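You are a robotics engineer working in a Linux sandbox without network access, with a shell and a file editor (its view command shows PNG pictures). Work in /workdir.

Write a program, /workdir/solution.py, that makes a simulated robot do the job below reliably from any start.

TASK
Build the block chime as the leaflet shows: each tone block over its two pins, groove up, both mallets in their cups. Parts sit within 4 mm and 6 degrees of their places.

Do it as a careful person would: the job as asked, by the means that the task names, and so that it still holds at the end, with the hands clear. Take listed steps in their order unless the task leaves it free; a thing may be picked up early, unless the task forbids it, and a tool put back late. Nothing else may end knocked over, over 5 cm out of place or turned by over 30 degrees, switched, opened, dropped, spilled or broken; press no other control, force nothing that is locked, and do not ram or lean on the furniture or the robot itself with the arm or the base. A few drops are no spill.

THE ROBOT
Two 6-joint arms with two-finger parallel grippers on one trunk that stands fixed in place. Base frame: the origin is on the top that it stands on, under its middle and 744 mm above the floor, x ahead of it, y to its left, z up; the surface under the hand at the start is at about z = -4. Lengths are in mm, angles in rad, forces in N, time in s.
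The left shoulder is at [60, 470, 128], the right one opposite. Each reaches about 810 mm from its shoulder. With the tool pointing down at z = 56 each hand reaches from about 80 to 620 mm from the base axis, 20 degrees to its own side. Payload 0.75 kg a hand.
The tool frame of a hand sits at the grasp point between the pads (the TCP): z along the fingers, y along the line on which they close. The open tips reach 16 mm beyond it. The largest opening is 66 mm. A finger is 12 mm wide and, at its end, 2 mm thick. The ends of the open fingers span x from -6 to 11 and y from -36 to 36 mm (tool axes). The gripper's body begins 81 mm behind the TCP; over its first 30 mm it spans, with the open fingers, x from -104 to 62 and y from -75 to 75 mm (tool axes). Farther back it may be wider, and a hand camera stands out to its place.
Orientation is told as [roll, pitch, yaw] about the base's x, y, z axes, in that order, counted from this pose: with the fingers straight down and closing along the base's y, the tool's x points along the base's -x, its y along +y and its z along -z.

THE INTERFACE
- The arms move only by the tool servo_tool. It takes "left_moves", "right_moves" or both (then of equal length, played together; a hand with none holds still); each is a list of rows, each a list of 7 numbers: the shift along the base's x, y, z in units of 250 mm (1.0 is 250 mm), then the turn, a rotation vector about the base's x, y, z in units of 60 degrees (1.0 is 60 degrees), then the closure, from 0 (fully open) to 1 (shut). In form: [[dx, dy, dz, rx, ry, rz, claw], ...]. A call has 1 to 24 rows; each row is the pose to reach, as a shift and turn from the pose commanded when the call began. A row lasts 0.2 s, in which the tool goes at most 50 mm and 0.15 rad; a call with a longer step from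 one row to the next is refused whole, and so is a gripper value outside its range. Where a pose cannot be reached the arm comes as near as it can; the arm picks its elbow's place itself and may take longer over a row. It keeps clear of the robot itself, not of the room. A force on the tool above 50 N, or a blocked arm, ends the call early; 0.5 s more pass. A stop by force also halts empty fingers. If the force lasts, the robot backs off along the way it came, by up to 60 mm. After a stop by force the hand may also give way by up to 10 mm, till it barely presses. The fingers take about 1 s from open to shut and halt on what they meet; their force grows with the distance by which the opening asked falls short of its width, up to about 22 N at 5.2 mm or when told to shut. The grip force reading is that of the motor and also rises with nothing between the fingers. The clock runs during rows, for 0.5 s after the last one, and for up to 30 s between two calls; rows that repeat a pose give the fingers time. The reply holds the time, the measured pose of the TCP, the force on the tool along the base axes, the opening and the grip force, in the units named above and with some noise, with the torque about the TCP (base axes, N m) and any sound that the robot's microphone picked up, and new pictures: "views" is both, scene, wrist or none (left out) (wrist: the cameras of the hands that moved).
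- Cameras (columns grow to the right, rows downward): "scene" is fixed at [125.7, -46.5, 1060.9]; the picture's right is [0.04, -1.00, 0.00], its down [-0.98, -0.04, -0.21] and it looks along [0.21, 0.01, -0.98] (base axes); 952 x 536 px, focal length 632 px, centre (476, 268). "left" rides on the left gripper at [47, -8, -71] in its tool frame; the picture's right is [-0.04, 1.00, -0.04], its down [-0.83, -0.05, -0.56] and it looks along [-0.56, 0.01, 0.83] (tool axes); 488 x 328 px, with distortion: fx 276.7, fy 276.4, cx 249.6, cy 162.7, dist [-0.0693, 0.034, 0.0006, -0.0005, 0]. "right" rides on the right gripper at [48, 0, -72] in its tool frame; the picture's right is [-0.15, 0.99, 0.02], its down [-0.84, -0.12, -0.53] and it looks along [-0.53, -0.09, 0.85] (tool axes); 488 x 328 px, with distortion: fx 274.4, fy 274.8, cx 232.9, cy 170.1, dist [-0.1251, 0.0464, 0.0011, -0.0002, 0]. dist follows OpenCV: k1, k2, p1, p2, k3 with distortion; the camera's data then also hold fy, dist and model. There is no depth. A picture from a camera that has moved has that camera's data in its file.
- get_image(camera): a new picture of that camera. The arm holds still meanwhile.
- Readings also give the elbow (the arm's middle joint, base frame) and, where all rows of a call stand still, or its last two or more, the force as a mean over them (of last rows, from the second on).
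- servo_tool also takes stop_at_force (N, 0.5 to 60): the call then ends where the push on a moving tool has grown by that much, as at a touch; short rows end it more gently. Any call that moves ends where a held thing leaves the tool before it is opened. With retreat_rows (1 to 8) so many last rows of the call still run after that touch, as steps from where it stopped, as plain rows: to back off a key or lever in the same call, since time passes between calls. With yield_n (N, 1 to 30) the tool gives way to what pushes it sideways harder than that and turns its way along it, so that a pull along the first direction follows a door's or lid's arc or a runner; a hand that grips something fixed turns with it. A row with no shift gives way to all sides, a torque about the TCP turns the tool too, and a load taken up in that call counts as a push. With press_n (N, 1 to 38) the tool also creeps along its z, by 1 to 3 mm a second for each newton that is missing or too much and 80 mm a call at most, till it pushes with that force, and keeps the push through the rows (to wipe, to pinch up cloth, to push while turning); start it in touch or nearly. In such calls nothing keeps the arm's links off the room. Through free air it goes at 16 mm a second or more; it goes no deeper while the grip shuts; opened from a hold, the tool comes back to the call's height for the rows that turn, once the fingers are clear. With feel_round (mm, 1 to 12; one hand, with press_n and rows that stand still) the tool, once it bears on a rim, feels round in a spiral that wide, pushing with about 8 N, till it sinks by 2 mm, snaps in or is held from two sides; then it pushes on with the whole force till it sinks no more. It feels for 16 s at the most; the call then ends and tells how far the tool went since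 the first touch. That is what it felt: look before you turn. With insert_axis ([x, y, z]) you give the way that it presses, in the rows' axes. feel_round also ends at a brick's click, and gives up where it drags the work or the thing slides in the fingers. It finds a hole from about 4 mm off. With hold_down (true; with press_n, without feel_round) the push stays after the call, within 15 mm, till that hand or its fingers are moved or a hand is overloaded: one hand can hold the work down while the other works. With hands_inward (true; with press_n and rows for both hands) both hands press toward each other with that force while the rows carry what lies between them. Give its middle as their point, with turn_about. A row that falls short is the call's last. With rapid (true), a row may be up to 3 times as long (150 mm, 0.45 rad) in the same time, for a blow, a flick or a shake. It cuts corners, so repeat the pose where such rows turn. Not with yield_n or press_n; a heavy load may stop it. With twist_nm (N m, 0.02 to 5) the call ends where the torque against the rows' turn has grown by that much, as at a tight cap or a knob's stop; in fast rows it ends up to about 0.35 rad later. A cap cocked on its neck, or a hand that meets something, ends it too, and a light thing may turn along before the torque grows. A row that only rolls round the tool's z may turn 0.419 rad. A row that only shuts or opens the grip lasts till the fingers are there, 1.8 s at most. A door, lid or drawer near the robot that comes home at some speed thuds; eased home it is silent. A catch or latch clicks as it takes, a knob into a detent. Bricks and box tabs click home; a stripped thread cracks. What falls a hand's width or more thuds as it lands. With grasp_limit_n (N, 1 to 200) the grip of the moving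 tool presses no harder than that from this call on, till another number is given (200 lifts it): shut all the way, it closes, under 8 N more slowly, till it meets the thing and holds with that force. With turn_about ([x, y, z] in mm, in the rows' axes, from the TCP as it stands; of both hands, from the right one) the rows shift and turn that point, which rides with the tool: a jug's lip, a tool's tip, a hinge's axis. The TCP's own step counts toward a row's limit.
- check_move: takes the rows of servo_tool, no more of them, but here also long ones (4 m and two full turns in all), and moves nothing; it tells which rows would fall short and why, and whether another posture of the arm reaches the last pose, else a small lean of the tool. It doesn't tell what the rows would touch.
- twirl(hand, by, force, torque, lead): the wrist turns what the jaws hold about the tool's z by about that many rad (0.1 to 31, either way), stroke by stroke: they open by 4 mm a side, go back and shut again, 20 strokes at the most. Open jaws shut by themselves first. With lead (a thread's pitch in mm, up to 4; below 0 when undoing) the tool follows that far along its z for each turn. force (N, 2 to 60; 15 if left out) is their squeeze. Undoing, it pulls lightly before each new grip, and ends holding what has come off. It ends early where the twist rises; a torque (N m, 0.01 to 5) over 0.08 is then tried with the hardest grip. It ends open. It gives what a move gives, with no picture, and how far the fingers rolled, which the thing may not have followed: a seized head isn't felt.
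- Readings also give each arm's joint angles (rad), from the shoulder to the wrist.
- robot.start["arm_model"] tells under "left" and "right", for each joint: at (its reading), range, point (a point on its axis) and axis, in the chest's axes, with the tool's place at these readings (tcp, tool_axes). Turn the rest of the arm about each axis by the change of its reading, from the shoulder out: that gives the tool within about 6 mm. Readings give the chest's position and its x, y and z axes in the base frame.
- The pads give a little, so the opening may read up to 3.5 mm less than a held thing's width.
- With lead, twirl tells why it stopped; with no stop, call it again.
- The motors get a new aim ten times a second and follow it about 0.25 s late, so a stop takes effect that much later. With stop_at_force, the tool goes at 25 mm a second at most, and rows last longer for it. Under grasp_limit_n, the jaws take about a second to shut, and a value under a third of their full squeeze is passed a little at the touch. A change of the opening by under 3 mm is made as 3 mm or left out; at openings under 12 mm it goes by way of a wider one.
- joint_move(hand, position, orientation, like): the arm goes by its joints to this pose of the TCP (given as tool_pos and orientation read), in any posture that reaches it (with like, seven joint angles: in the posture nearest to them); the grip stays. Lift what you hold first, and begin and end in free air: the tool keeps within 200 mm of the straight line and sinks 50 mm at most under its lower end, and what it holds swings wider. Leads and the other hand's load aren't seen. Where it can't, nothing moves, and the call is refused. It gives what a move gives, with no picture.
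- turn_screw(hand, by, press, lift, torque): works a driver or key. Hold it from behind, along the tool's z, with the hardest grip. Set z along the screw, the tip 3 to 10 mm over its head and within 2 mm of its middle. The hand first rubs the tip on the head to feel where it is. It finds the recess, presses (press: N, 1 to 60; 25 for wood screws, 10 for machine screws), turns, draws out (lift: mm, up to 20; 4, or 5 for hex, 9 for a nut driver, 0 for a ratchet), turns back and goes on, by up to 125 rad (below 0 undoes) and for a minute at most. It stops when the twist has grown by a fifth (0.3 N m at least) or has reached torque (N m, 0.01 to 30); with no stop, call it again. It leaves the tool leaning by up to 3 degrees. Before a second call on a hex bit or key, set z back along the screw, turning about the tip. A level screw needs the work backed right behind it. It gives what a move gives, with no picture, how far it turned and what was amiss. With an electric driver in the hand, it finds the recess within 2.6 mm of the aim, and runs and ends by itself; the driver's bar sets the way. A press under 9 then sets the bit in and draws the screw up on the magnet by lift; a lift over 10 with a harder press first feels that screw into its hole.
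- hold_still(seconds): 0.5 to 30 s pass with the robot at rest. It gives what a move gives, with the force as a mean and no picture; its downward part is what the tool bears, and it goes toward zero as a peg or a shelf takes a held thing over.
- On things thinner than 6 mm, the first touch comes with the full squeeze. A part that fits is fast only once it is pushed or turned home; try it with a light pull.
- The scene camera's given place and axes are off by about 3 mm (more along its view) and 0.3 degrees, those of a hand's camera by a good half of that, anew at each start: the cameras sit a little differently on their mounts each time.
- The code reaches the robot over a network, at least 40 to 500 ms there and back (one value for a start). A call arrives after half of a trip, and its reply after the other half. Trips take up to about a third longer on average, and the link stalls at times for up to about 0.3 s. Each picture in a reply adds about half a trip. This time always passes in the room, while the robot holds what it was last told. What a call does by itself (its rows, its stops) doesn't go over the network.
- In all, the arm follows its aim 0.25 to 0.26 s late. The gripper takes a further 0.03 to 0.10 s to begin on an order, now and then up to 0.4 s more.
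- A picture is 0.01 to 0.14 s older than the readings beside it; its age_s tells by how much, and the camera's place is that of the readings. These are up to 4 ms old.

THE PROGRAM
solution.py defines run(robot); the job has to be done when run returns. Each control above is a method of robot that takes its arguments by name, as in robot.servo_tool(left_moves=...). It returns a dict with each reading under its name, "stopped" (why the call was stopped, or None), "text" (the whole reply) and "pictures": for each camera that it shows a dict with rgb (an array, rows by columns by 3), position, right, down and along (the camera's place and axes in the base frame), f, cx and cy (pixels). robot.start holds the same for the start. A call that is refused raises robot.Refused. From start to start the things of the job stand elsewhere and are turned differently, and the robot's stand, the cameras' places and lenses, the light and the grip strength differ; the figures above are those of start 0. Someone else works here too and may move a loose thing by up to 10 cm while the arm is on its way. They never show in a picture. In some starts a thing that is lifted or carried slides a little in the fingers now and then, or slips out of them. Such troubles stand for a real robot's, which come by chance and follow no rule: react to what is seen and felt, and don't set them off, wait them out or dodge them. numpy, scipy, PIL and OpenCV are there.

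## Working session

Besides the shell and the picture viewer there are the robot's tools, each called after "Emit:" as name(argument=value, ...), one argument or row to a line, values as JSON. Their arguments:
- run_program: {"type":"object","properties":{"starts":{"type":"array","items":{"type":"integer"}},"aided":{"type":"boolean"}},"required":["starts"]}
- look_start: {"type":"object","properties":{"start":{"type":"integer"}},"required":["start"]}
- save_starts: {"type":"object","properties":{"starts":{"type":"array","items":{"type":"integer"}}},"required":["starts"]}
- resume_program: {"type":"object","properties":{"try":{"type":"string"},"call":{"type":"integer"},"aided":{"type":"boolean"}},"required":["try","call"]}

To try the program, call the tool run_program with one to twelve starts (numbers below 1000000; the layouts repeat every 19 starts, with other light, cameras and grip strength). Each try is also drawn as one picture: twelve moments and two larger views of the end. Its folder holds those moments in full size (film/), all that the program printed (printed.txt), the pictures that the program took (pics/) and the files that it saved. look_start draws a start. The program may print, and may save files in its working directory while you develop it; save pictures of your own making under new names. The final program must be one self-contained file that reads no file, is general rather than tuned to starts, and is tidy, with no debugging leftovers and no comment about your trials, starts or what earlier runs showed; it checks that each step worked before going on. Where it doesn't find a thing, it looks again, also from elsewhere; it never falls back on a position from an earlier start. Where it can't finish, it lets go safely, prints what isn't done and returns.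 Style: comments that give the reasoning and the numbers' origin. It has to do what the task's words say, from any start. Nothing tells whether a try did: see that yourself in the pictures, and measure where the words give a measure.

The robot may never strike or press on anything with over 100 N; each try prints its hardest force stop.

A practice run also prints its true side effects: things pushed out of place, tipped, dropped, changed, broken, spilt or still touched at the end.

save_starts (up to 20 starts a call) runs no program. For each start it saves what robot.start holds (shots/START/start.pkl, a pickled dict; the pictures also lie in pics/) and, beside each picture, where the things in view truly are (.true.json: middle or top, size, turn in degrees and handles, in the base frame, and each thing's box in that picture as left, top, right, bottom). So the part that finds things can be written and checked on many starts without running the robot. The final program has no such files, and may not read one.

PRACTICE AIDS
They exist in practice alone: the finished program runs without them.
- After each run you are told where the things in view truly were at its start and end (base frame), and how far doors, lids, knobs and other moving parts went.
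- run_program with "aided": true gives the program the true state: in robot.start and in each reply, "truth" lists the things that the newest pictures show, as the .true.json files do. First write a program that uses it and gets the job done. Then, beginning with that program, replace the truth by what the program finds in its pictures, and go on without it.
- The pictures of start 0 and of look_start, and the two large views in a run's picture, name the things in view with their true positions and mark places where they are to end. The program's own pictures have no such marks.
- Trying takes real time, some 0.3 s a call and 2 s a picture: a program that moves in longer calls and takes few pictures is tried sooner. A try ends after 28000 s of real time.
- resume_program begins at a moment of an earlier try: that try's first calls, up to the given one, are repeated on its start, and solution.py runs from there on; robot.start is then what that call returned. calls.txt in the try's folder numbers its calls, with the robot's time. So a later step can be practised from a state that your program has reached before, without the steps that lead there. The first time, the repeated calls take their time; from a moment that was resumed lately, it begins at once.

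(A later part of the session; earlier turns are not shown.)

Emit:
run_program(
  starts=[238,239,240,241,242,243,244,245,246,247],
)

```text
start 238: the program ran to its end; ended at 645 s after 487 calls; force stops 0; side effects: none; picture: runs/034_start238/film.png
truly, at the start (base frame, mm): chime base middle [426.0, -140.0, 17.0], turned -89.0 degrees; pinned rail middle [183.0, -212.0, 16.0], turned -46.0 degrees; pinned rail middle [419.0, -417.0, 16.0], turned -4.0 degrees; red grooved tone block middle [416.0, -360.0, 3.0], turned -1.0 degrees; orange grooved tone block middle [209.0, 85.0, 3.0], turned -20.0 degrees; yellow grooved tone block middle [464.0, -474.0, 3.0], turned 3.0 degrees; green grooved tone block middle [170.0, -19.0, 3.0], turned 6.0 degrees; blue grooved tone block middle [468.0, -527.0, 3.0], turned 1.0 degrees; purple grooved tone block middle [486.0, 162.0, 3.0], turned 121.0 degrees; mallet middle [251.0, -362.0, 72.0], turned -89.0 degrees; mallet middle [252.0, -430.0, 72.0], turned -89.0 degrees; slim dark foil packet middle [262.0, 276.0, 3.0], turned 1.0 degrees; leaflet middle [637.0, -162.0, 118.0], turned -90.0 degrees; slim copper foil packet middle [432.0, 279.0, 3.0], turned 1.0 degrees; slim silver foil packet middle [260.0, 356.0, 3.0], turned 1.0 degrees; slim copper foil packet middle [430.0, 359.0, 3.0], turned 1.0 degrees
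truly, at the end (base frame, mm): chime base middle [426.0, -140.0, 17.0], turned -89.0 degrees; pinned rail middle [367.0, -125.0, 33.0], turned -82.0 degrees; pinned rail middle [485.0, -123.0, 33.0], turned 84.0 degrees; red grooved tone block middle [423.0, -18.0, 43.0], turned 1.0 degrees; orange grooved tone block middle [425.0, -60.0, 43.0], turned 1.0 degrees; yellow grooved tone block middle [425.0, -104.0, 43.0], turned 1.0 degrees; green grooved tone block middle [427.0, -146.0, 43.0], turned 1.0 degrees; blue grooved tone block middle [427.0, -189.0, 43.0], turned 1.0 degrees; purple grooved tone block middle [429.0, -231.0, 43.0], turned -179.0 degrees; mallet middle [397.0, -281.0, 84.0], turned -89.0 degrees; mallet middle [460.0, -281.0, 84.0], turned -69.0 degrees; short divider middle [287.0, -673.0, 14.0], turned -89.0 degrees; short divider middle [251.0, -674.0, 14.0], turned -89.0 degrees; short divider middle [322.0, -673.0, 14.0], turned -89.0 degrees; long divider middle [358.0, -672.0, 14.0], turned -89.0 degrees; press beam middle [297.0, 532.0, 4.0], turned -89.0 degrees
The chime is built.

start 239: the program ran to its end; ended at 702 s after 570 calls; force stops 0; side effects: none; picture: runs/034_start239/film.png
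truly, at the start (base frame, mm): chime base middle [385.0, -210.0, 16.0], turned -89.0 degrees; pinned rail middle [99.0, -159.0, 15.0], turned -100.0 degrees; pinned rail middle [204.0, -209.0, 15.0], turned 94.0 degrees; red grooved tone block middle [376.0, -451.0, 2.0], turned -5.0 degrees; orange grooved tone block middle [233.0, 43.0, 2.0], turned 76.0 degrees; yellow grooved tone block middle [330.0, -528.0, 2.0], turned 12.0 degrees; green grooved tone block middle [404.0, 13.0, 2.0], turned -3.0 degrees; blue grooved tone block middle [530.0, -524.0, 2.0], turned 176.0 degrees; purple grooved tone block middle [396.0, 146.0, 2.0], turned -9.0 degrees; mallet middle [212.0, -403.0, 71.0], turned -91.0 degrees; mallet middle [209.0, -472.0, 71.0], turned -91.0 degrees; leaflet middle [607.0, -207.0, 135.0], turned -91.0 degrees; slim dark foil packet middle [237.0, 232.0, 2.0], turned -1.0 degrees; slim copper foil packet middle [407.0, 230.0, 2.0], turned -1.0 degrees; slim silver foil packet middle [238.0, 312.0, 2.0], turned -1.0 degrees; slim copper foil packet middle [408.0, 310.0, 2.0], turned -1.0 degrees
truly, at the end (base frame, mm): chime base middle [385.0, -210.0, 16.0], turned -89.0 degrees; pinned rail middle [442.0, -194.0, 32.0], turned -96.0 degrees; pinned rail middle [326.0, -195.0, 32.0], turned 98.0 degrees; red grooved tone block middle [381.0, -88.0, 41.0], turned 1.0 degrees; orange grooved tone block middle [382.0, -131.0, 41.0], turned 1.0 degrees; yellow grooved tone block middle [384.0, -173.0, 41.0], turned 1.0 degrees; green grooved tone block middle [383.0, -216.0, 41.0], turned 1.0 degrees; blue grooved tone block middle [385.0, -259.0, 41.0], turned -179.0 degrees; purple grooved tone block middle [387.0, -301.0, 41.0], turned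 -179.0 degrees; mallet middle [357.0, -349.0, 82.0], turned -90.0 degrees; mallet middle [419.0, -350.0, 82.0], turned -70.0 degrees; short divider middle [273.0, -719.0, 12.0], turned -91.0 degrees; long divider middle [307.0, -719.0, 12.0], turned -91.0 degrees; short divider middle [240.0, -718.0, 12.0], turned -91.0 degrees; long divider middle [340.0, -719.0, 12.0], turned -91.0 degrees; short divider middle [206.0, -718.0, 12.0], turned -91.0 degrees
The chime is built.

start 240: the program ran to its end; ended at 794 s after 561 calls; force stops 0; side effects: none; picture: runs/034_start240/film.png
truly, at the start (base frame, mm): chime base middle [426.0, -125.0, 17.0], turned -86.0 degrees; pinned rail middle [184.0, -177.0, 17.0], turned 76.0 degrees; pinned rail middle [263.0, -144.0, 17.0], turned -83.0 degrees; red grooved tone block middle [441.0, -313.0, 4.0], turned 5.0 degrees; orange grooved tone block middle [430.0, 179.0, 4.0], turned 151.0 degrees; yellow grooved tone block middle [443.0, -448.0, 4.0], turned -170.0 degrees; green grooved tone block middle [310.0, 62.0, 4.0], turned -6.0 degrees; blue grooved tone block middle [609.0, -381.0, 4.0], turned 18.0 degrees; purple grooved tone block middle [172.0, 149.0, 4.0], turned 74.0 degrees; mallet middle [265.0, -326.0, 70.0], turned -86.0 degrees; mallet middle [267.0, -393.0, 70.0], turned -86.0 degrees; leaflet middle [640.0, -74.0, 129.0], turned -86.0 degrees; slim copper foil packet middle [409.0, 321.0, 4.0], turned 4.0 degrees; slim dark foil packet middle [240.0, 310.0, 4.0], turned 4.0 degrees; slim copper foil packet middle [404.0, 401.0, 4.0], turned 4.0 degrees
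truly, at the end (base frame, mm): chime base middle [425.0, -125.0, 17.0], turned -86.0 degrees; pinned rail middle [479.0, -107.0, 33.0], turned 87.0 degrees; pinned rail middle [368.0, -115.0, 33.0], turned -79.0 degrees; red grooved tone block middle [415.0, -10.0, 42.0], turned 4.0 degrees; orange grooved tone block middle [420.0, -51.0, 42.0], turned 4.0 degrees; yellow grooved tone block middle [421.0, -91.0, 42.0], turned -176.0 degrees; green grooved tone block middle [425.0, -131.0, 42.0], turned 4.0 degrees; blue grooved tone block middle [427.0, -171.0, 42.0], turned 4.0 degrees; purple grooved tone block middle [431.0, -211.0, 42.0], turned 4.0 degrees; mallet middle [465.0, -256.0, 81.0], turned -86.0 degrees; mallet middle [405.0, -261.0, 81.0], turned -86.0 degrees; short divider middle [281.0, -640.0, 15.0], turned -86.0 degrees; short divider middle [316.0, -638.0, 15.0], turned -86.0 degrees; short divider middle [350.0, -635.0, 15.0], turned -86.0 degrees; long divider middle [385.0, -633.0, 15.0], turned -86.0 degrees; press base middle [377.0, 575.0, 93.0], turned -86.0 degrees
The chime is built.

start 241: the program ran to its end; ended at 1071 s after 707 calls; force stops 0; side effects: none; picture: runs/034_start241/film.png
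truly, at the start (base frame, mm): chime base middle [419.0, -132.0, 16.0], turned -84.0 degrees; pinned rail middle [187.0, -137.0, 15.0], turned -91.0 degrees; pinned rail middle [265.0, -165.0, 15.0], turned -79.0 degrees; red grooved tone block middle [435.0, -365.0, 2.0], turned -166.0 degrees; orange grooved tone block middle [461.0, 142.0, 2.0], turned 9.0 degrees; yellow grooved tone block middle [526.0, -434.0, 2.0], turned -7.0 degrees; green grooved tone block middle [402.0, 82.0, 2.0], turned 2.0 degrees; blue grooved tone block middle [446.0, -516.0, 2.0], turned 171.0 degrees; purple grooved tone block middle [446.0, 219.0, 2.0], turned -11.0 degrees; mallet middle [271.0, -339.0, 71.0], turned -87.0 degrees; mallet middle [272.0, -409.0, 71.0], turned -87.0 degrees; slim dark foil packet middle [251.0, 295.0, 3.0], turned 3.0 degrees; slim copper foil packet middle [421.0, 306.0, 3.0], turned 3.0 degrees; slim silver foil packet middle [246.0, 375.0, 3.0], turned 3.0 degrees; slim copper foil packet middle [416.0, 385.0, 3.0], turned 3.0 degrees; leaflet middle [641.0, -131.0, 123.0], turned -88.0 degrees
truly, at the end (base frame, mm): chime base middle [419.0, -132.0, 16.0], turned -84.0 degrees; pinned rail middle [475.0, -111.0, 32.0], turned -91.0 degrees; pinned rail middle [358.0, -122.0, 32.0], turned -77.0 degrees; red grooved tone block middle [405.0, -11.0, 42.0], turned -174.0 degrees; orange grooved tone block middle [411.0, -54.0, 42.0], turned -174.0 degrees; yellow grooved tone block middle [414.0, -96.0, 42.0], turned 6.0 degrees; green grooved tone block middle [418.0, -138.0, 42.0], turned -174.0 degrees; blue grooved tone block middle [422.0, -180.0, 42.0], turned -174.0 degrees; purple grooved tone block middle [426.0, -223.0, 42.0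], turned -175.0 degrees; mallet middle [461.0, -269.0, 83.0], turned -86.0 degrees; mallet middle [399.0, -275.0, 83.0], turned -87.0 degrees; short divider middle [283.0, -655.0, 13.0], turned -87.0 degrees; short divider middle [318.0, -652.0, 13.0], turned -87.0 degrees; short divider middle [354.0, -650.0, 13.0], turned -87.0 degrees; long divider middle [389.0, -648.0, 13.0], turned -87.0 degrees; press base middle [390.0, 559.0, 91.0], turned -87.0 degrees
The chime is built.

start 242: the program ran to its end; ended at 891 s after 847 calls; force stops 0; side effects: none; picture: runs/034_start242/film.png
truly, at the start (base frame, mm): chime base middle [378.0, -194.0, 17.0], turned -93.0 degrees; pinned rail middle [60.0, -197.0, 16.0], turned -38.0 degrees; pinned rail middle [209.0, -131.0, 16.0], turned -95.0 degrees; red grooved tone block middle [494.0, -450.0, 3.0], turned 168.0 degrees; orange grooved tone block middle [469.0, 64.0, 3.0], turned 103.0 degrees; yellow grooved tone block middle [411.0, -512.0, 3.0], turned -179.0 degrees; green grooved tone block middle [321.0, 36.0, 3.0], turned 5.0 degrees; blue grooved tone block middle [99.0, -339.0, 3.0], turned -169.0 degrees; purple grooved tone block middle [305.0, 168.0, 3.0], turned -146.0 degrees; mallet middle [224.0, -371.0, 71.0], turned -92.0 degrees; mallet middle [223.0, -435.0, 71.0], turned -95.0 degrees; slim copper foil packet middle [432.0, 259.0, 3.0], turned -2.0 degrees; slim dark foil packet middle [262.0, 264.0, 3.0], turned -2.0 degrees; leaflet middle [618.0, -158.0, 130.0], turned -91.0 degrees; slim copper foil packet middle [434.0, 339.0, 3.0], turned -2.0 degrees; slim silver foil packet middle [264.0, 344.0, 3.0], turned -2.0 degrees
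truly, at the end (base frame, mm): chime base middle [378.0, -194.0, 17.0], turned -93.0 degrees; pinned rail middle [321.0, -175.0, 33.0], turned -86.0 degrees; pinned rail middle [436.0, -180.0, 33.0], turned -100.0 degrees; red grooved tone block middle [385.0, -73.0, 42.0], turned 177.0 degrees; orange grooved tone block middle [382.0, -116.0, 42.0], turned -3.0 degrees; yellow grooved tone block middle [380.0, -157.0, 42.0], turned 177.0 degrees; green grooved tone block middle [378.0, -198.0, 42.0], turned -2.0 degrees; blue grooved tone block middle [376.0, -240.0, 42.0], turned -3.0 degrees; purple grooved tone block middle [373.0, -281.0, 42.0], turned -2.0 degrees; mallet middle [340.0, -329.0, 82.0], turned -91.0 degrees; mallet middle [403.0, -332.0, 82.0], turned -76.0 degrees; short divider middle [278.0, -687.0, 14.0], turned -92.0 degrees; short divider middle [244.0, -686.0, 14.0], turned -92.0 degrees; long divider middle [313.0, -688.0, 14.0], turned -92.0 degrees; short divider middle [210.0, -685.0, 14.0], turned -92.0 degrees; long divider middle [347.0, -689.0, 14.0], turned -92.0 degrees
The chime is built.

start 243: the program ran to its end; ended at 719 s after 515 calls; force stops 0; side effects: none; picture: runs/034_start243/film.png
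truly, at the start (base frame, mm): chime base middle [450.0, -222.0, 13.0], turned -85.0 degrees; pinned rail middle [246.0, -219.0, 12.0], turned -73.0 degrees; pinned rail middle [315.0, -213.0, 12.0], turned -89.0 degrees; red grooved tone block middle [457.0, -439.0, 0.0], turned 6.0 degrees; orange grooved tone block middle [551.0, 68.0, 0.0], turned -153.0 degrees; yellow grooved tone block middle [350.0, -521.0, 0.0], turned 176.0 degrees; green grooved tone block middle [216.0, -3.0, 0.0], turned -168.0 degrees; blue grooved tone block middle [119.0, -305.0, 0.0], turned -42.0 degrees; purple grooved tone block middle [366.0, 58.0, 0.0], turned -22.0 degrees; mallet middle [296.0, -403.0, 62.0], turned -85.0 degrees; mallet middle [299.0, -466.0, 62.0], turned -85.0 degrees; slim dark foil packet middle [261.0, 233.0, 2.0], turned 5.0 degrees; slim copper foil packet middle [430.0, 248.0, 2.0], turned 5.0 degrees; slim silver foil packet middle [254.0, 313.0, 2.0], turned 5.0 degrees; slim copper foil packet middle [423.0, 328.0, 2.0], turned 5.0 degrees; leaflet middle [664.0, -204.0, 118.0], turned -88.0 degrees
truly, at the end (base frame, mm): chime base middle [450.0, -222.0, 13.0], turned -85.0 degrees; pinned rail middle [396.0, -212.0, 28.0], turned -78.0 degrees; pinned rail middle [501.0, -203.0, 28.0], turned -92.0 degrees; red grooved tone block middle [440.0, -112.0, 36.0], turned 5.0 degrees; orange grooved tone block middle [443.0, -150.0, 36.0], turned -175.0 degrees; yellow grooved tone block middle [446.0, -189.0, 36.0], turned -175.0 degrees; green grooved tone block middle [449.0, -226.0, 36.0], turned -175.0 degrees; blue grooved tone block middle [453.0, -265.0, 36.0], turned -175.0 degrees; purple grooved tone block middle [455.0, -303.0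, 36.0], turned 5.0 degrees; mallet middle [430.0, -351.0, 73.0], turned -64.0 degrees; mallet middle [488.0, -345.0, 73.0], turned -64.0 degrees; short divider middle [316.0, -715.0, 12.0], turned -85.0 degrees; short divider middle [351.0, -712.0, 12.0], turned -85.0 degrees; press base middle [393.0, 501.0, 90.0], turned -85.0 degrees; press beam middle [279.0, 491.0, 2.0], turned -85.0 degrees; short divider middle [386.0, -709.0, 12.0], turned -85.0 degrees
The chime is built.

start 244: the program ran to its end; ended at 877 s after 571 calls; force stops 0; side effects: none; picture: runs/034_start244/film.png
truly, at the start (base frame, mm): chime base middle [423.0, -204.0, 19.0], turned 93.0 degrees; pinned rail middle [150.0, -105.0, 19.0], turned 106.0 degrees; pinned rail middle [253.0, -152.0, 19.0], turned -86.0 degrees; red grooved tone block middle [427.0, -401.0, 6.0], turned -4.0 degrees; orange grooved tone block middle [283.0, 106.0, 6.0], turned -166.0 degrees; yellow grooved tone block middle [370.0, -536.0, 6.0], turned -3.0 degrees; green grooved tone block middle [427.0, 21.0, 6.0], turned -3.0 degrees; blue grooved tone block middle [406.0, -457.0, 6.0], turned 5.0 degrees; purple grooved tone block middle [429.0, 129.0, 6.0], turned 113.0 degrees; mallet middle [280.0, -412.0, 71.0], turned -86.0 degrees; mallet middle [282.0, -478.0, 71.0], turned -86.0 degrees; slim copper foil packet middle [420.0, 236.0, 8.0], turned 4.0 degrees; slim dark foil packet middle [251.0, 223.0, 8.0], turned 4.0 degrees; slim copper foil packet middle [414.0, 316.0, 8.0], turned 4.0 degrees; slim silver foil packet middle [245.0, 303.0, 8.0], turned 4.0 degrees; leaflet middle [639.0, -168.0, 134.0], turned -88.0 degrees
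truly, at the end (base frame, mm): chime base middle [423.0, -203.0, 19.0], turned 93.0 degrees; pinned rail middle [478.0, -216.0, 35.0], turned 100.0 degrees; pinned rail middle [368.0, -221.0, 35.0], turned -94.0 degrees; red grooved tone block middle [428.0, -319.0, 43.0], turned 3.0 degrees; orange grooved tone block middle [426.0, -279.0, 43.0], turned -177.0 degrees; yellow grooved tone block middle [423.0, -238.0, 43.0], turned 3.0 degrees; green grooved tone block middle [422.0, -198.0, 43.0], turned 3.0 degrees; blue grooved tone block middle [419.0, -159.0, 43.0], turned 3.0 degrees; purple grooved tone block middle [417.0, -120.0, 43.0], turned -177.0 degrees; mallet middle [388.0, -74.0, 82.0], turned -105.0 degrees; mallet middle [446.0, -70.0, 82.0], turned 160.0 degrees; short divider middle [298.0, -726.0, 18.0], turned -86.0 degrees; short divider middle [332.0, -723.0, 18.0], turned -86.0 degrees; short divider middle [367.0, -721.0, 18.0], turned -86.0 degrees; press base middle [386.0, 489.0, 96.0], turned -86.0 degrees; press beam middle [271.0, 480.0, 8.0], turned -86.0 degrees
The chime is built.

start 245: the program ran to its end; ended at 911 s after 608 calls; force stops 0; side effects: none; picture: runs/034_start245/film.png
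truly, at the start (base frame, mm): chime base middle [411.0, -126.0, 16.0], turned -86.0 degrees; pinned rail middle [210.0, -124.0, 15.0], turned -87.0 degrees; pinned rail middle [269.0, -125.0, 15.0], turned -90.0 degrees; red grooved tone block middle [94.0, -132.0, 3.0], turned 84.0 degrees; orange grooved tone block middle [401.0, 132.0, 3.0], turned 6.0 degrees; yellow grooved tone block middle [421.0, -313.0, 3.0], turned -175.0 degrees; green grooved tone block middle [429.0, 82.0, 3.0], turned -1.0 degrees; blue grooved tone block middle [399.0, -403.0, 3.0], turned 151.0 degrees; purple grooved tone block middle [544.0, 205.0, 3.0], turned 10.0 degrees; mallet middle [268.0, -338.0, 65.0], turned -86.0 degrees; mallet middle [269.0, -401.0, 65.0], turned -86.0 degrees; slim copper foil packet middle [413.0, 311.0, 5.0], turned 4.0 degrees; slim dark foil packet middle [243.0, 299.0, 5.0], turned 4.0 degrees; leaflet middle [635.0, -37.0, 126.0], turned -87.0 degrees; slim copper foil packet middle [407.0, 391.0, 5.0], turned 4.0 degrees; slim silver foil packet middle [238.0, 379.0, 5.0], turned 4.0 degrees
truly, at the end (base frame, mm): chime base middle [412.0, -126.0, 16.0], turned -86.0 degrees; pinned rail middle [463.0, -109.0, 31.0], turned -94.0 degrees; pinned rail middle [358.0, -115.0, 31.0], turned -79.0 degrees; red grooved tone block middle [403.0, -17.0, 39.0], turned 3.0 degrees; orange grooved tone block middle [406.0, -55.0, 39.0], turned -177.0 degrees; yellow grooved tone block middle [409.0, -93.0, 39.0], turned -177.0 degrees; green grooved tone block middle [412.0, -132.0, 39.0], turned -177.0 degrees; blue grooved tone block middle [414.0, -171.0, 39.0], turned -177.0 degrees; purple grooved tone block middle [417.0, -208.0, 39.0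], turned -177.0 degrees; mallet middle [445.0, -252.0, 76.0], turned -86.0 degrees; mallet middle [388.0, -255.0, 76.0], turned -85.0 degrees; short divider middle [284.0, -650.0, 15.0], turned -86.0 degrees; short divider middle [319.0, -648.0, 15.0], turned -86.0 degrees; short divider middle [353.0, -646.0, 15.0], turned -86.0 degrees; long divider middle [387.0, -643.0, 15.0], turned -86.0 degrees; press base middle [380.0, 564.0, 93.0], turned -86.0 degrees
The chime is built.

start 246: the program ran to its end; ended at 954 s after 746 calls; force stops 0; side effects: none; picture: runs/034_start246/film.png
truly, at the start (base frame, mm): chime base middle [410.0, -157.0, 16.0], turned -90.0 degrees; pinned rail middle [193.0, -117.0, 16.0], turned -87.0 degrees; pinned rail middle [272.0, -45.0, 16.0], turned -89.0 degrees; red grooved tone block middle [391.0, -353.0, 3.0], turned -176.0 degrees; orange grooved tone block middle [488.0, 159.0, 3.0], turned 0.0 degrees; yellow grooved tone block middle [357.0, -473.0, 3.0], turned -69.0 degrees; green grooved tone block middle [375.0, 81.0, 3.0], turned -4.0 degrees; blue grooved tone block middle [180.0, -412.0, 3.0], turned -85.0 degrees; purple grooved tone block middle [306.0, 172.0, 3.0], turned -18.0 degrees; mallet middle [252.0, -401.0, 69.0], turned -88.0 degrees; slim dark foil packet middle [250.0, 301.0, 3.0], turned 2.0 degrees; slim copper foil packet middle [420.0, 307.0, 3.0], turned 2.0 degrees; leaflet middle [644.0, -95.0, 121.0], turned -90.0 degrees; slim silver foil packet middle [247.0, 381.0, 3.0], turned 2.0 degrees; slim copper foil packet middle [417.0, 387.0, 3.0], turned 2.0 degrees
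truly, at the end (base frame, mm): chime base middle [410.0, -157.0, 16.0], turned -90.0 degrees; pinned rail middle [467.0, -142.0, 32.0], turned -97.0 degrees; pinned rail middle [353.0, -141.0, 32.0], turned -83.0 degrees; red grooved tone block middle [410.0, -39.0, 41.0], turned 179.0 degrees; orange grooved tone block middle [410.0, -81.0, 41.0], turned 179.0 degrees; yellow grooved tone block middle [411.0, -121.0, 41.0], turned -1.0 degrees; green grooved tone block middle [410.0, -162.0, 41.0], turned 179.0 degrees; blue grooved tone block middle [410.0, -203.0, 41.0], turned -1.0 degrees; purple grooved tone block middle [409.0, -245.0, 41.0], turned 179.0 degrees; mallet middle [379.0, -291.0, 81.0], turned -88.0 degrees; mallet middle [440.0, -292.0, 81.0], turned -88.0 degrees; short divider middle [291.0, -648.0, 14.0], turned -88.0 degrees; short divider middle [256.0, -649.0, 14.0], turned -88.0 degrees; short divider middle [327.0, -646.0, 14.0], turned -88.0 degrees; long divider middle [362.0, -645.0, 14.0], turned -88.0 degrees; long divider middle [397.0, -644.0, 14.0], turned -88.0 degrees
The chime is built.

start 247: the program ran to its end; ended at 1050 s after 769 calls; force stops 0; side effects: none; picture: runs/034_start247/film.png
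truly, at the start (base frame, mm): chime base middle [455.0, -114.0, 19.0], turned -85.0 degrees; pinned rail middle [233.0, -146.0, 18.0], turned -82.0 degrees; pinned rail middle [284.0, -23.0, 18.0], turned -92.0 degrees; red grooved tone block middle [487.0, -335.0, 5.0], turned -151.0 degrees; orange grooved tone block middle [188.0, 158.0, 5.0], turned -165.0 degrees; yellow grooved tone block middle [433.0, -438.0, 5.0], turned 0.0 degrees; green grooved tone block middle [427.0, 88.0, 5.0], turned 0.0 degrees; blue grooved tone block middle [75.0, -317.0, 5.0], turned 141.0 degrees; purple grooved tone block middle [558.0, 210.0, 5.0], turned -17.0 degrees; mallet middle [291.0, -399.0, 72.0], turned -84.0 degrees; slim dark foil packet middle [245.0, 303.0, 6.0], turned 6.0 degrees; slim copper foil packet middle [414.0, 320.0, 6.0], turned 6.0 degrees; leaflet middle [659.0, -94.0, 120.0], turned -84.0 degrees; slim silver foil packet middle [237.0, 383.0, 6.0], turned 6.0 degrees; slim copper foil packet middle [406.0, 399.0, 6.0], turned 6.0 degrees; wing nut middle [190.0, 455.0, 8.0], turned -84.0 degrees
truly, at the end (base frame, mm): chime base middle [454.0, -114.0, 19.0], turned -85.0 degrees; pinned rail middle [395.0, -104.0, 35.0], turned -78.0 degrees; pinned rail middle [509.0, -95.0, 35.0], turned -92.0 degrees; red grooved tone block middle [442.0, 3.0, 44.0], turned -175.0 degrees; orange grooved tone block middle [446.0, -38.0, 44.0], turned 5.0 degrees; yellow grooved tone block middle [449.0, -80.0, 44.0], turned 5.0 degrees; green grooved tone block middle [453.0, -121.0, 44.0], turned 5.0 degrees; blue grooved tone block middle [456.0, -162.0, 44.0], turned -175.0 degrees; purple grooved tone block middle [461.0, -204.0, 44.0], turned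 5.0 degrees; mallet middle [497.0, -247.0, 83.0], turned -84.0 degrees; mallet middle [433.0, -253.0, 84.0], turned -85.0 degrees; short divider middle [314.0, -645.0, 16.0], turned -84.0 degrees; short divider middle [348.0, -641.0, 16.0], turned -84.0 degrees; short divider middle [382.0, -638.0, 16.0], turned -84.0 degrees; press base middle [374.0, 572.0, 94.0], turned -84.0 degrees; press beam middle [260.0, 561.0, 7.0], turned -84.0 degrees
The chime is built.
```

```bash
cd /workdir && ls runs/034_start241 runs/034_start241/film; cat runs/034_start241/printed.txt | cut -c1-200; grep -v -E "s (servo_tool|get_image|check_move)$" runs/034_start24*/calls.txt | head
```

```text
runs/034_start241:
calls.txt
film
film.png
pics
printed.txt
solution.py

runs/034_start241/film:
00_0s.png
01_36s.png
02_99s.png
03_149s.png
04_211s.png
05_290s.png
06_386s.png
07_539s.png
08_690s.png
09_808s.png
10_927s.png
11_1071s.png
The chime is built.
```

View /workdir/runs/034_start247/film.png

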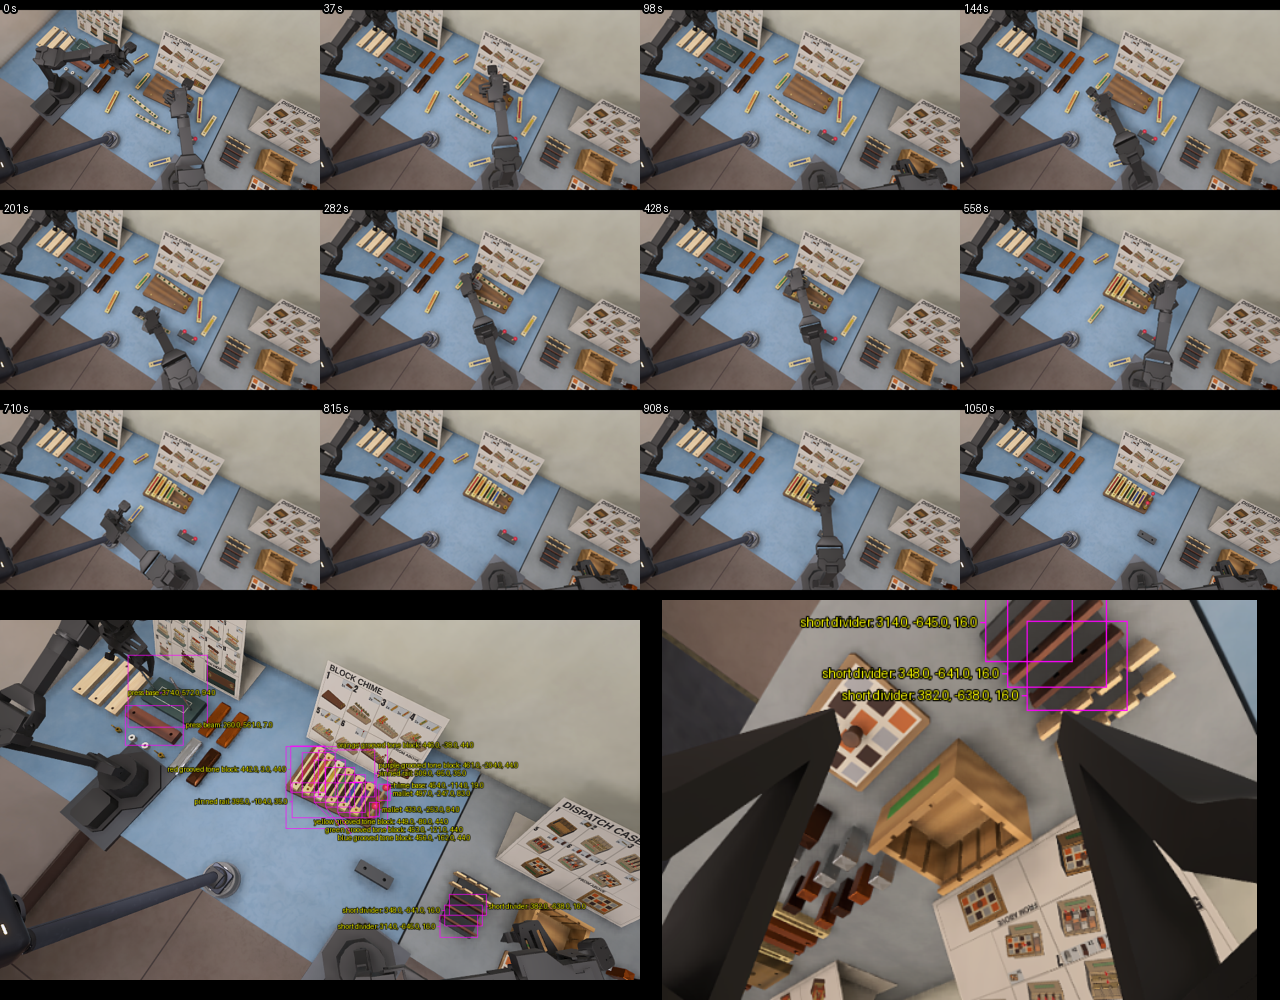

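```bash
cd /workdir && cat > t_true.py <<'E'
import numpy as np,sys
# base, 2 rails, 6 blocks, 2 mallets: x y z deg
for line in open(sys.argv[1]):
    n,*v=line.replace(';',' ').split();v=np.array(v,float).reshape(11,4);b=v[0];a=np.radians(b[3])
    p=(v[1:,:2]-b[:2])@np.array([[np.cos(a),-np.sin(a)],[np.sin(a),np.cos(a)]])
    nom=np.array([(-15,55*np.sign(q[1])) for q in p[:2]]+[(40*i-115,0) for i in range(6)]+[(131,30*np.sign(q[1])) for q in p[8:]])
    s=(p*nom).sum()/(nom**2).sum();e=np.linalg.norm(p-s*nom,axis=1)
    ang=v[1:9,3]-b[3]-np.r_[-7.125*np.sign(p[:2,1]),[90]*6];ang=abs((ang+90)%180-90)
    print(n,f's {s:.2f} rails {e[:2].max():.1f} blocks {e[2:8].max():.1f} mallets {e[8:].max():.1f} mm; turn {ang.max():.1f} deg; height spread',np.ptp(v[1:3,2]),np.ptp(v[3:9,2]),np.ptp(v[9:,2]),'rel',((v[[1,3,9],2]-b[2])/s).round())
E
cat > o1.txt <<'E'
238 426 -140 17 -89;367 -125 33 -82;485 -123 33 84;423 -18 43 1;425 -60 43 1;425 -104 43 1;427 -146 43 1;427 -189 43 1;429 -231 43 -179;397 -281 84 0;460 -281 84 0
239 385 -210 16 -89;442 -194 32 -96;326 -195 32 98;381 -88 41 1;382 -131 41 1;384 -173 41 1;383 -216 41 1;385 -259 41 -179;387 -301 41 -179;357 -349 82 0;419 -350 82 0
240 425 -125 17 -86;479 -107 33 87;368 -115 33 -79;415 -10 42 4;420 -51 42 4;421 -91 42 -176;425 -131 42 4;427 -171 42 4;431 -211 42 4;465 -256 81 0;405 -261 81 0
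241 419 -132 16 -84;475 -111 32 -91;358 -122 32 -77;405 -11 42 -174;411 -54 42 -174;414 -96 42 6;418 -138 42 -174;422 -180 42 -174;426 -223 42 -175;461 -269 83 0;399 -275 83 0
242 378 -194 17 -93;321 -175 33 -86;436 -180 33 -100;385 -73 42 177;382 -116 42 -3;380 -157 42 177;378 -198 42 -2;376 -240 42 -3;373 -281 42 -2;340 -329 82 0;403 -332 82 0
243 450 -222 13 -85;396 -212 28 -78;501 -203 28 -92;440 -112 36 5;443 -150 36 -175;446 -189 36 -175;449 -226 36 -175;453 -265 36 -175;455 -303 36 5;430 -351 73 0;488 -345 73 0
244 423 -203 19 93;478 -216 35 100;368 -221 35 -94;428 -319 43 3;426 -279 43 -177;423 -238 43 3;422 -198 43 3;419 -159 43 3;417 -120 43 -177;388 -74 82 0;446 -70 82 0
245 412 -126 16 -86;463 -109 31 -94;358 -115 31 -79;403 -17 39 3;406 -55 39 -177;409 -93 39 -177;412 -132 39 -177;414 -171 39 -177;417 -208 39 -177;445 -252 76 0;388 -255 76 0
246 410 -157 16 -90;467 -142 32 -97;353 -141 32 -83;410 -39 41 179;410 -81 41 179;411 -121 41 -1;410 -162 41 179;410 -203 41 -1;409 -245 41 179;379 -291 81 0;440 -292 81 0
247 454 -114 19 -85;395 -104 35 -78;509 -95 35 -92;442 3 44 -175;446 -38 44 5;449 -80 44 5;453 -121 44 5;456 -162 44 -175;461 -204 44 5;497 -247 83 0;433 -253 84 0
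E
python t_true.py o1.txt; cat > t_end.py <<'E'
import glob,cv2,numpy as np,sys
ims=[]
for d in sorted(glob.glob(f'runs/{sys.argv[1]}_*')):
    im=cv2.imread(sorted(glob.glob(d+'/pics/*_right.png'),key=lambda f:int(f.split('/')[-1].split('_')[0]))[-2])[:300,70:420].copy()
    cv2.putText(im,d[-3:],(5,20),0,.7,(0,255,255),2);ims.append(im)
while len(ims)%4: ims.append(ims[0]*0)
cv2.imwrite('v/m1.png',np.vstack([np.hstack(ims[i:i+4]) for i in range(0,len(ims),4)]))
E
python t_end.py 034
```

```text
238 s 1.07 rails 0.4 blocks 1.5 mallets 1.4 mm; turn 0.1 deg; height spread 0.0 0.0 0.0 rel [15. 24. 63.]
239 s 1.06 rails 1.5 blocks 2.2 mallets 1.6 mm; turn 0.1 deg; height spread 0.0 0.0 0.0 rel [15. 24. 62.]
240 s 1.01 rails 1.3 blocks 2.2 mallets 1.9 mm; turn 0.1 deg; height spread 0.0 0.0 0.0 rel [16. 25. 63.]
241 s 1.07 rails 1.2 blocks 2.6 mallets 4.6 mm; turn 1.0 deg; height spread 0.0 0.0 0.0 rel [15. 24. 63.]
242 s 1.04 rails 1.4 blocks 1.6 mallets 0.9 mm; turn 1.0 deg; height spread 0.0 0.0 0.0 rel [15. 24. 62.]
243 s 0.96 rails 0.4 blocks 2.2 mallets 2.4 mm; turn 0.1 deg; height spread 0.0 0.0 0.0 rel [16. 24. 62.]
244 s 1.00 rails 1.1 blocks 2.5 mallets 1.8 mm; turn 0.1 deg; height spread 0.0 0.0 0.0 rel [16. 24. 63.]
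245 s 0.96 rails 1.5 blocks 2.1 mallets 5.1 mm; turn 1.0 deg; height spread 0.0 0.0 0.0 rel [16. 24. 62.]
246 s 1.03 rails 0.8 blocks 1.2 mallets 0.9 mm; turn 1.0 deg; height spread 0.0 0.0 0.0 rel [16. 24. 63.]
247 s 1.04 rails 1.6 blocks 2.9 mallets 2.0 mm; turn 0.1 deg; height spread 0.0 0.0 1.0 rel [15. 24. 62.]
```

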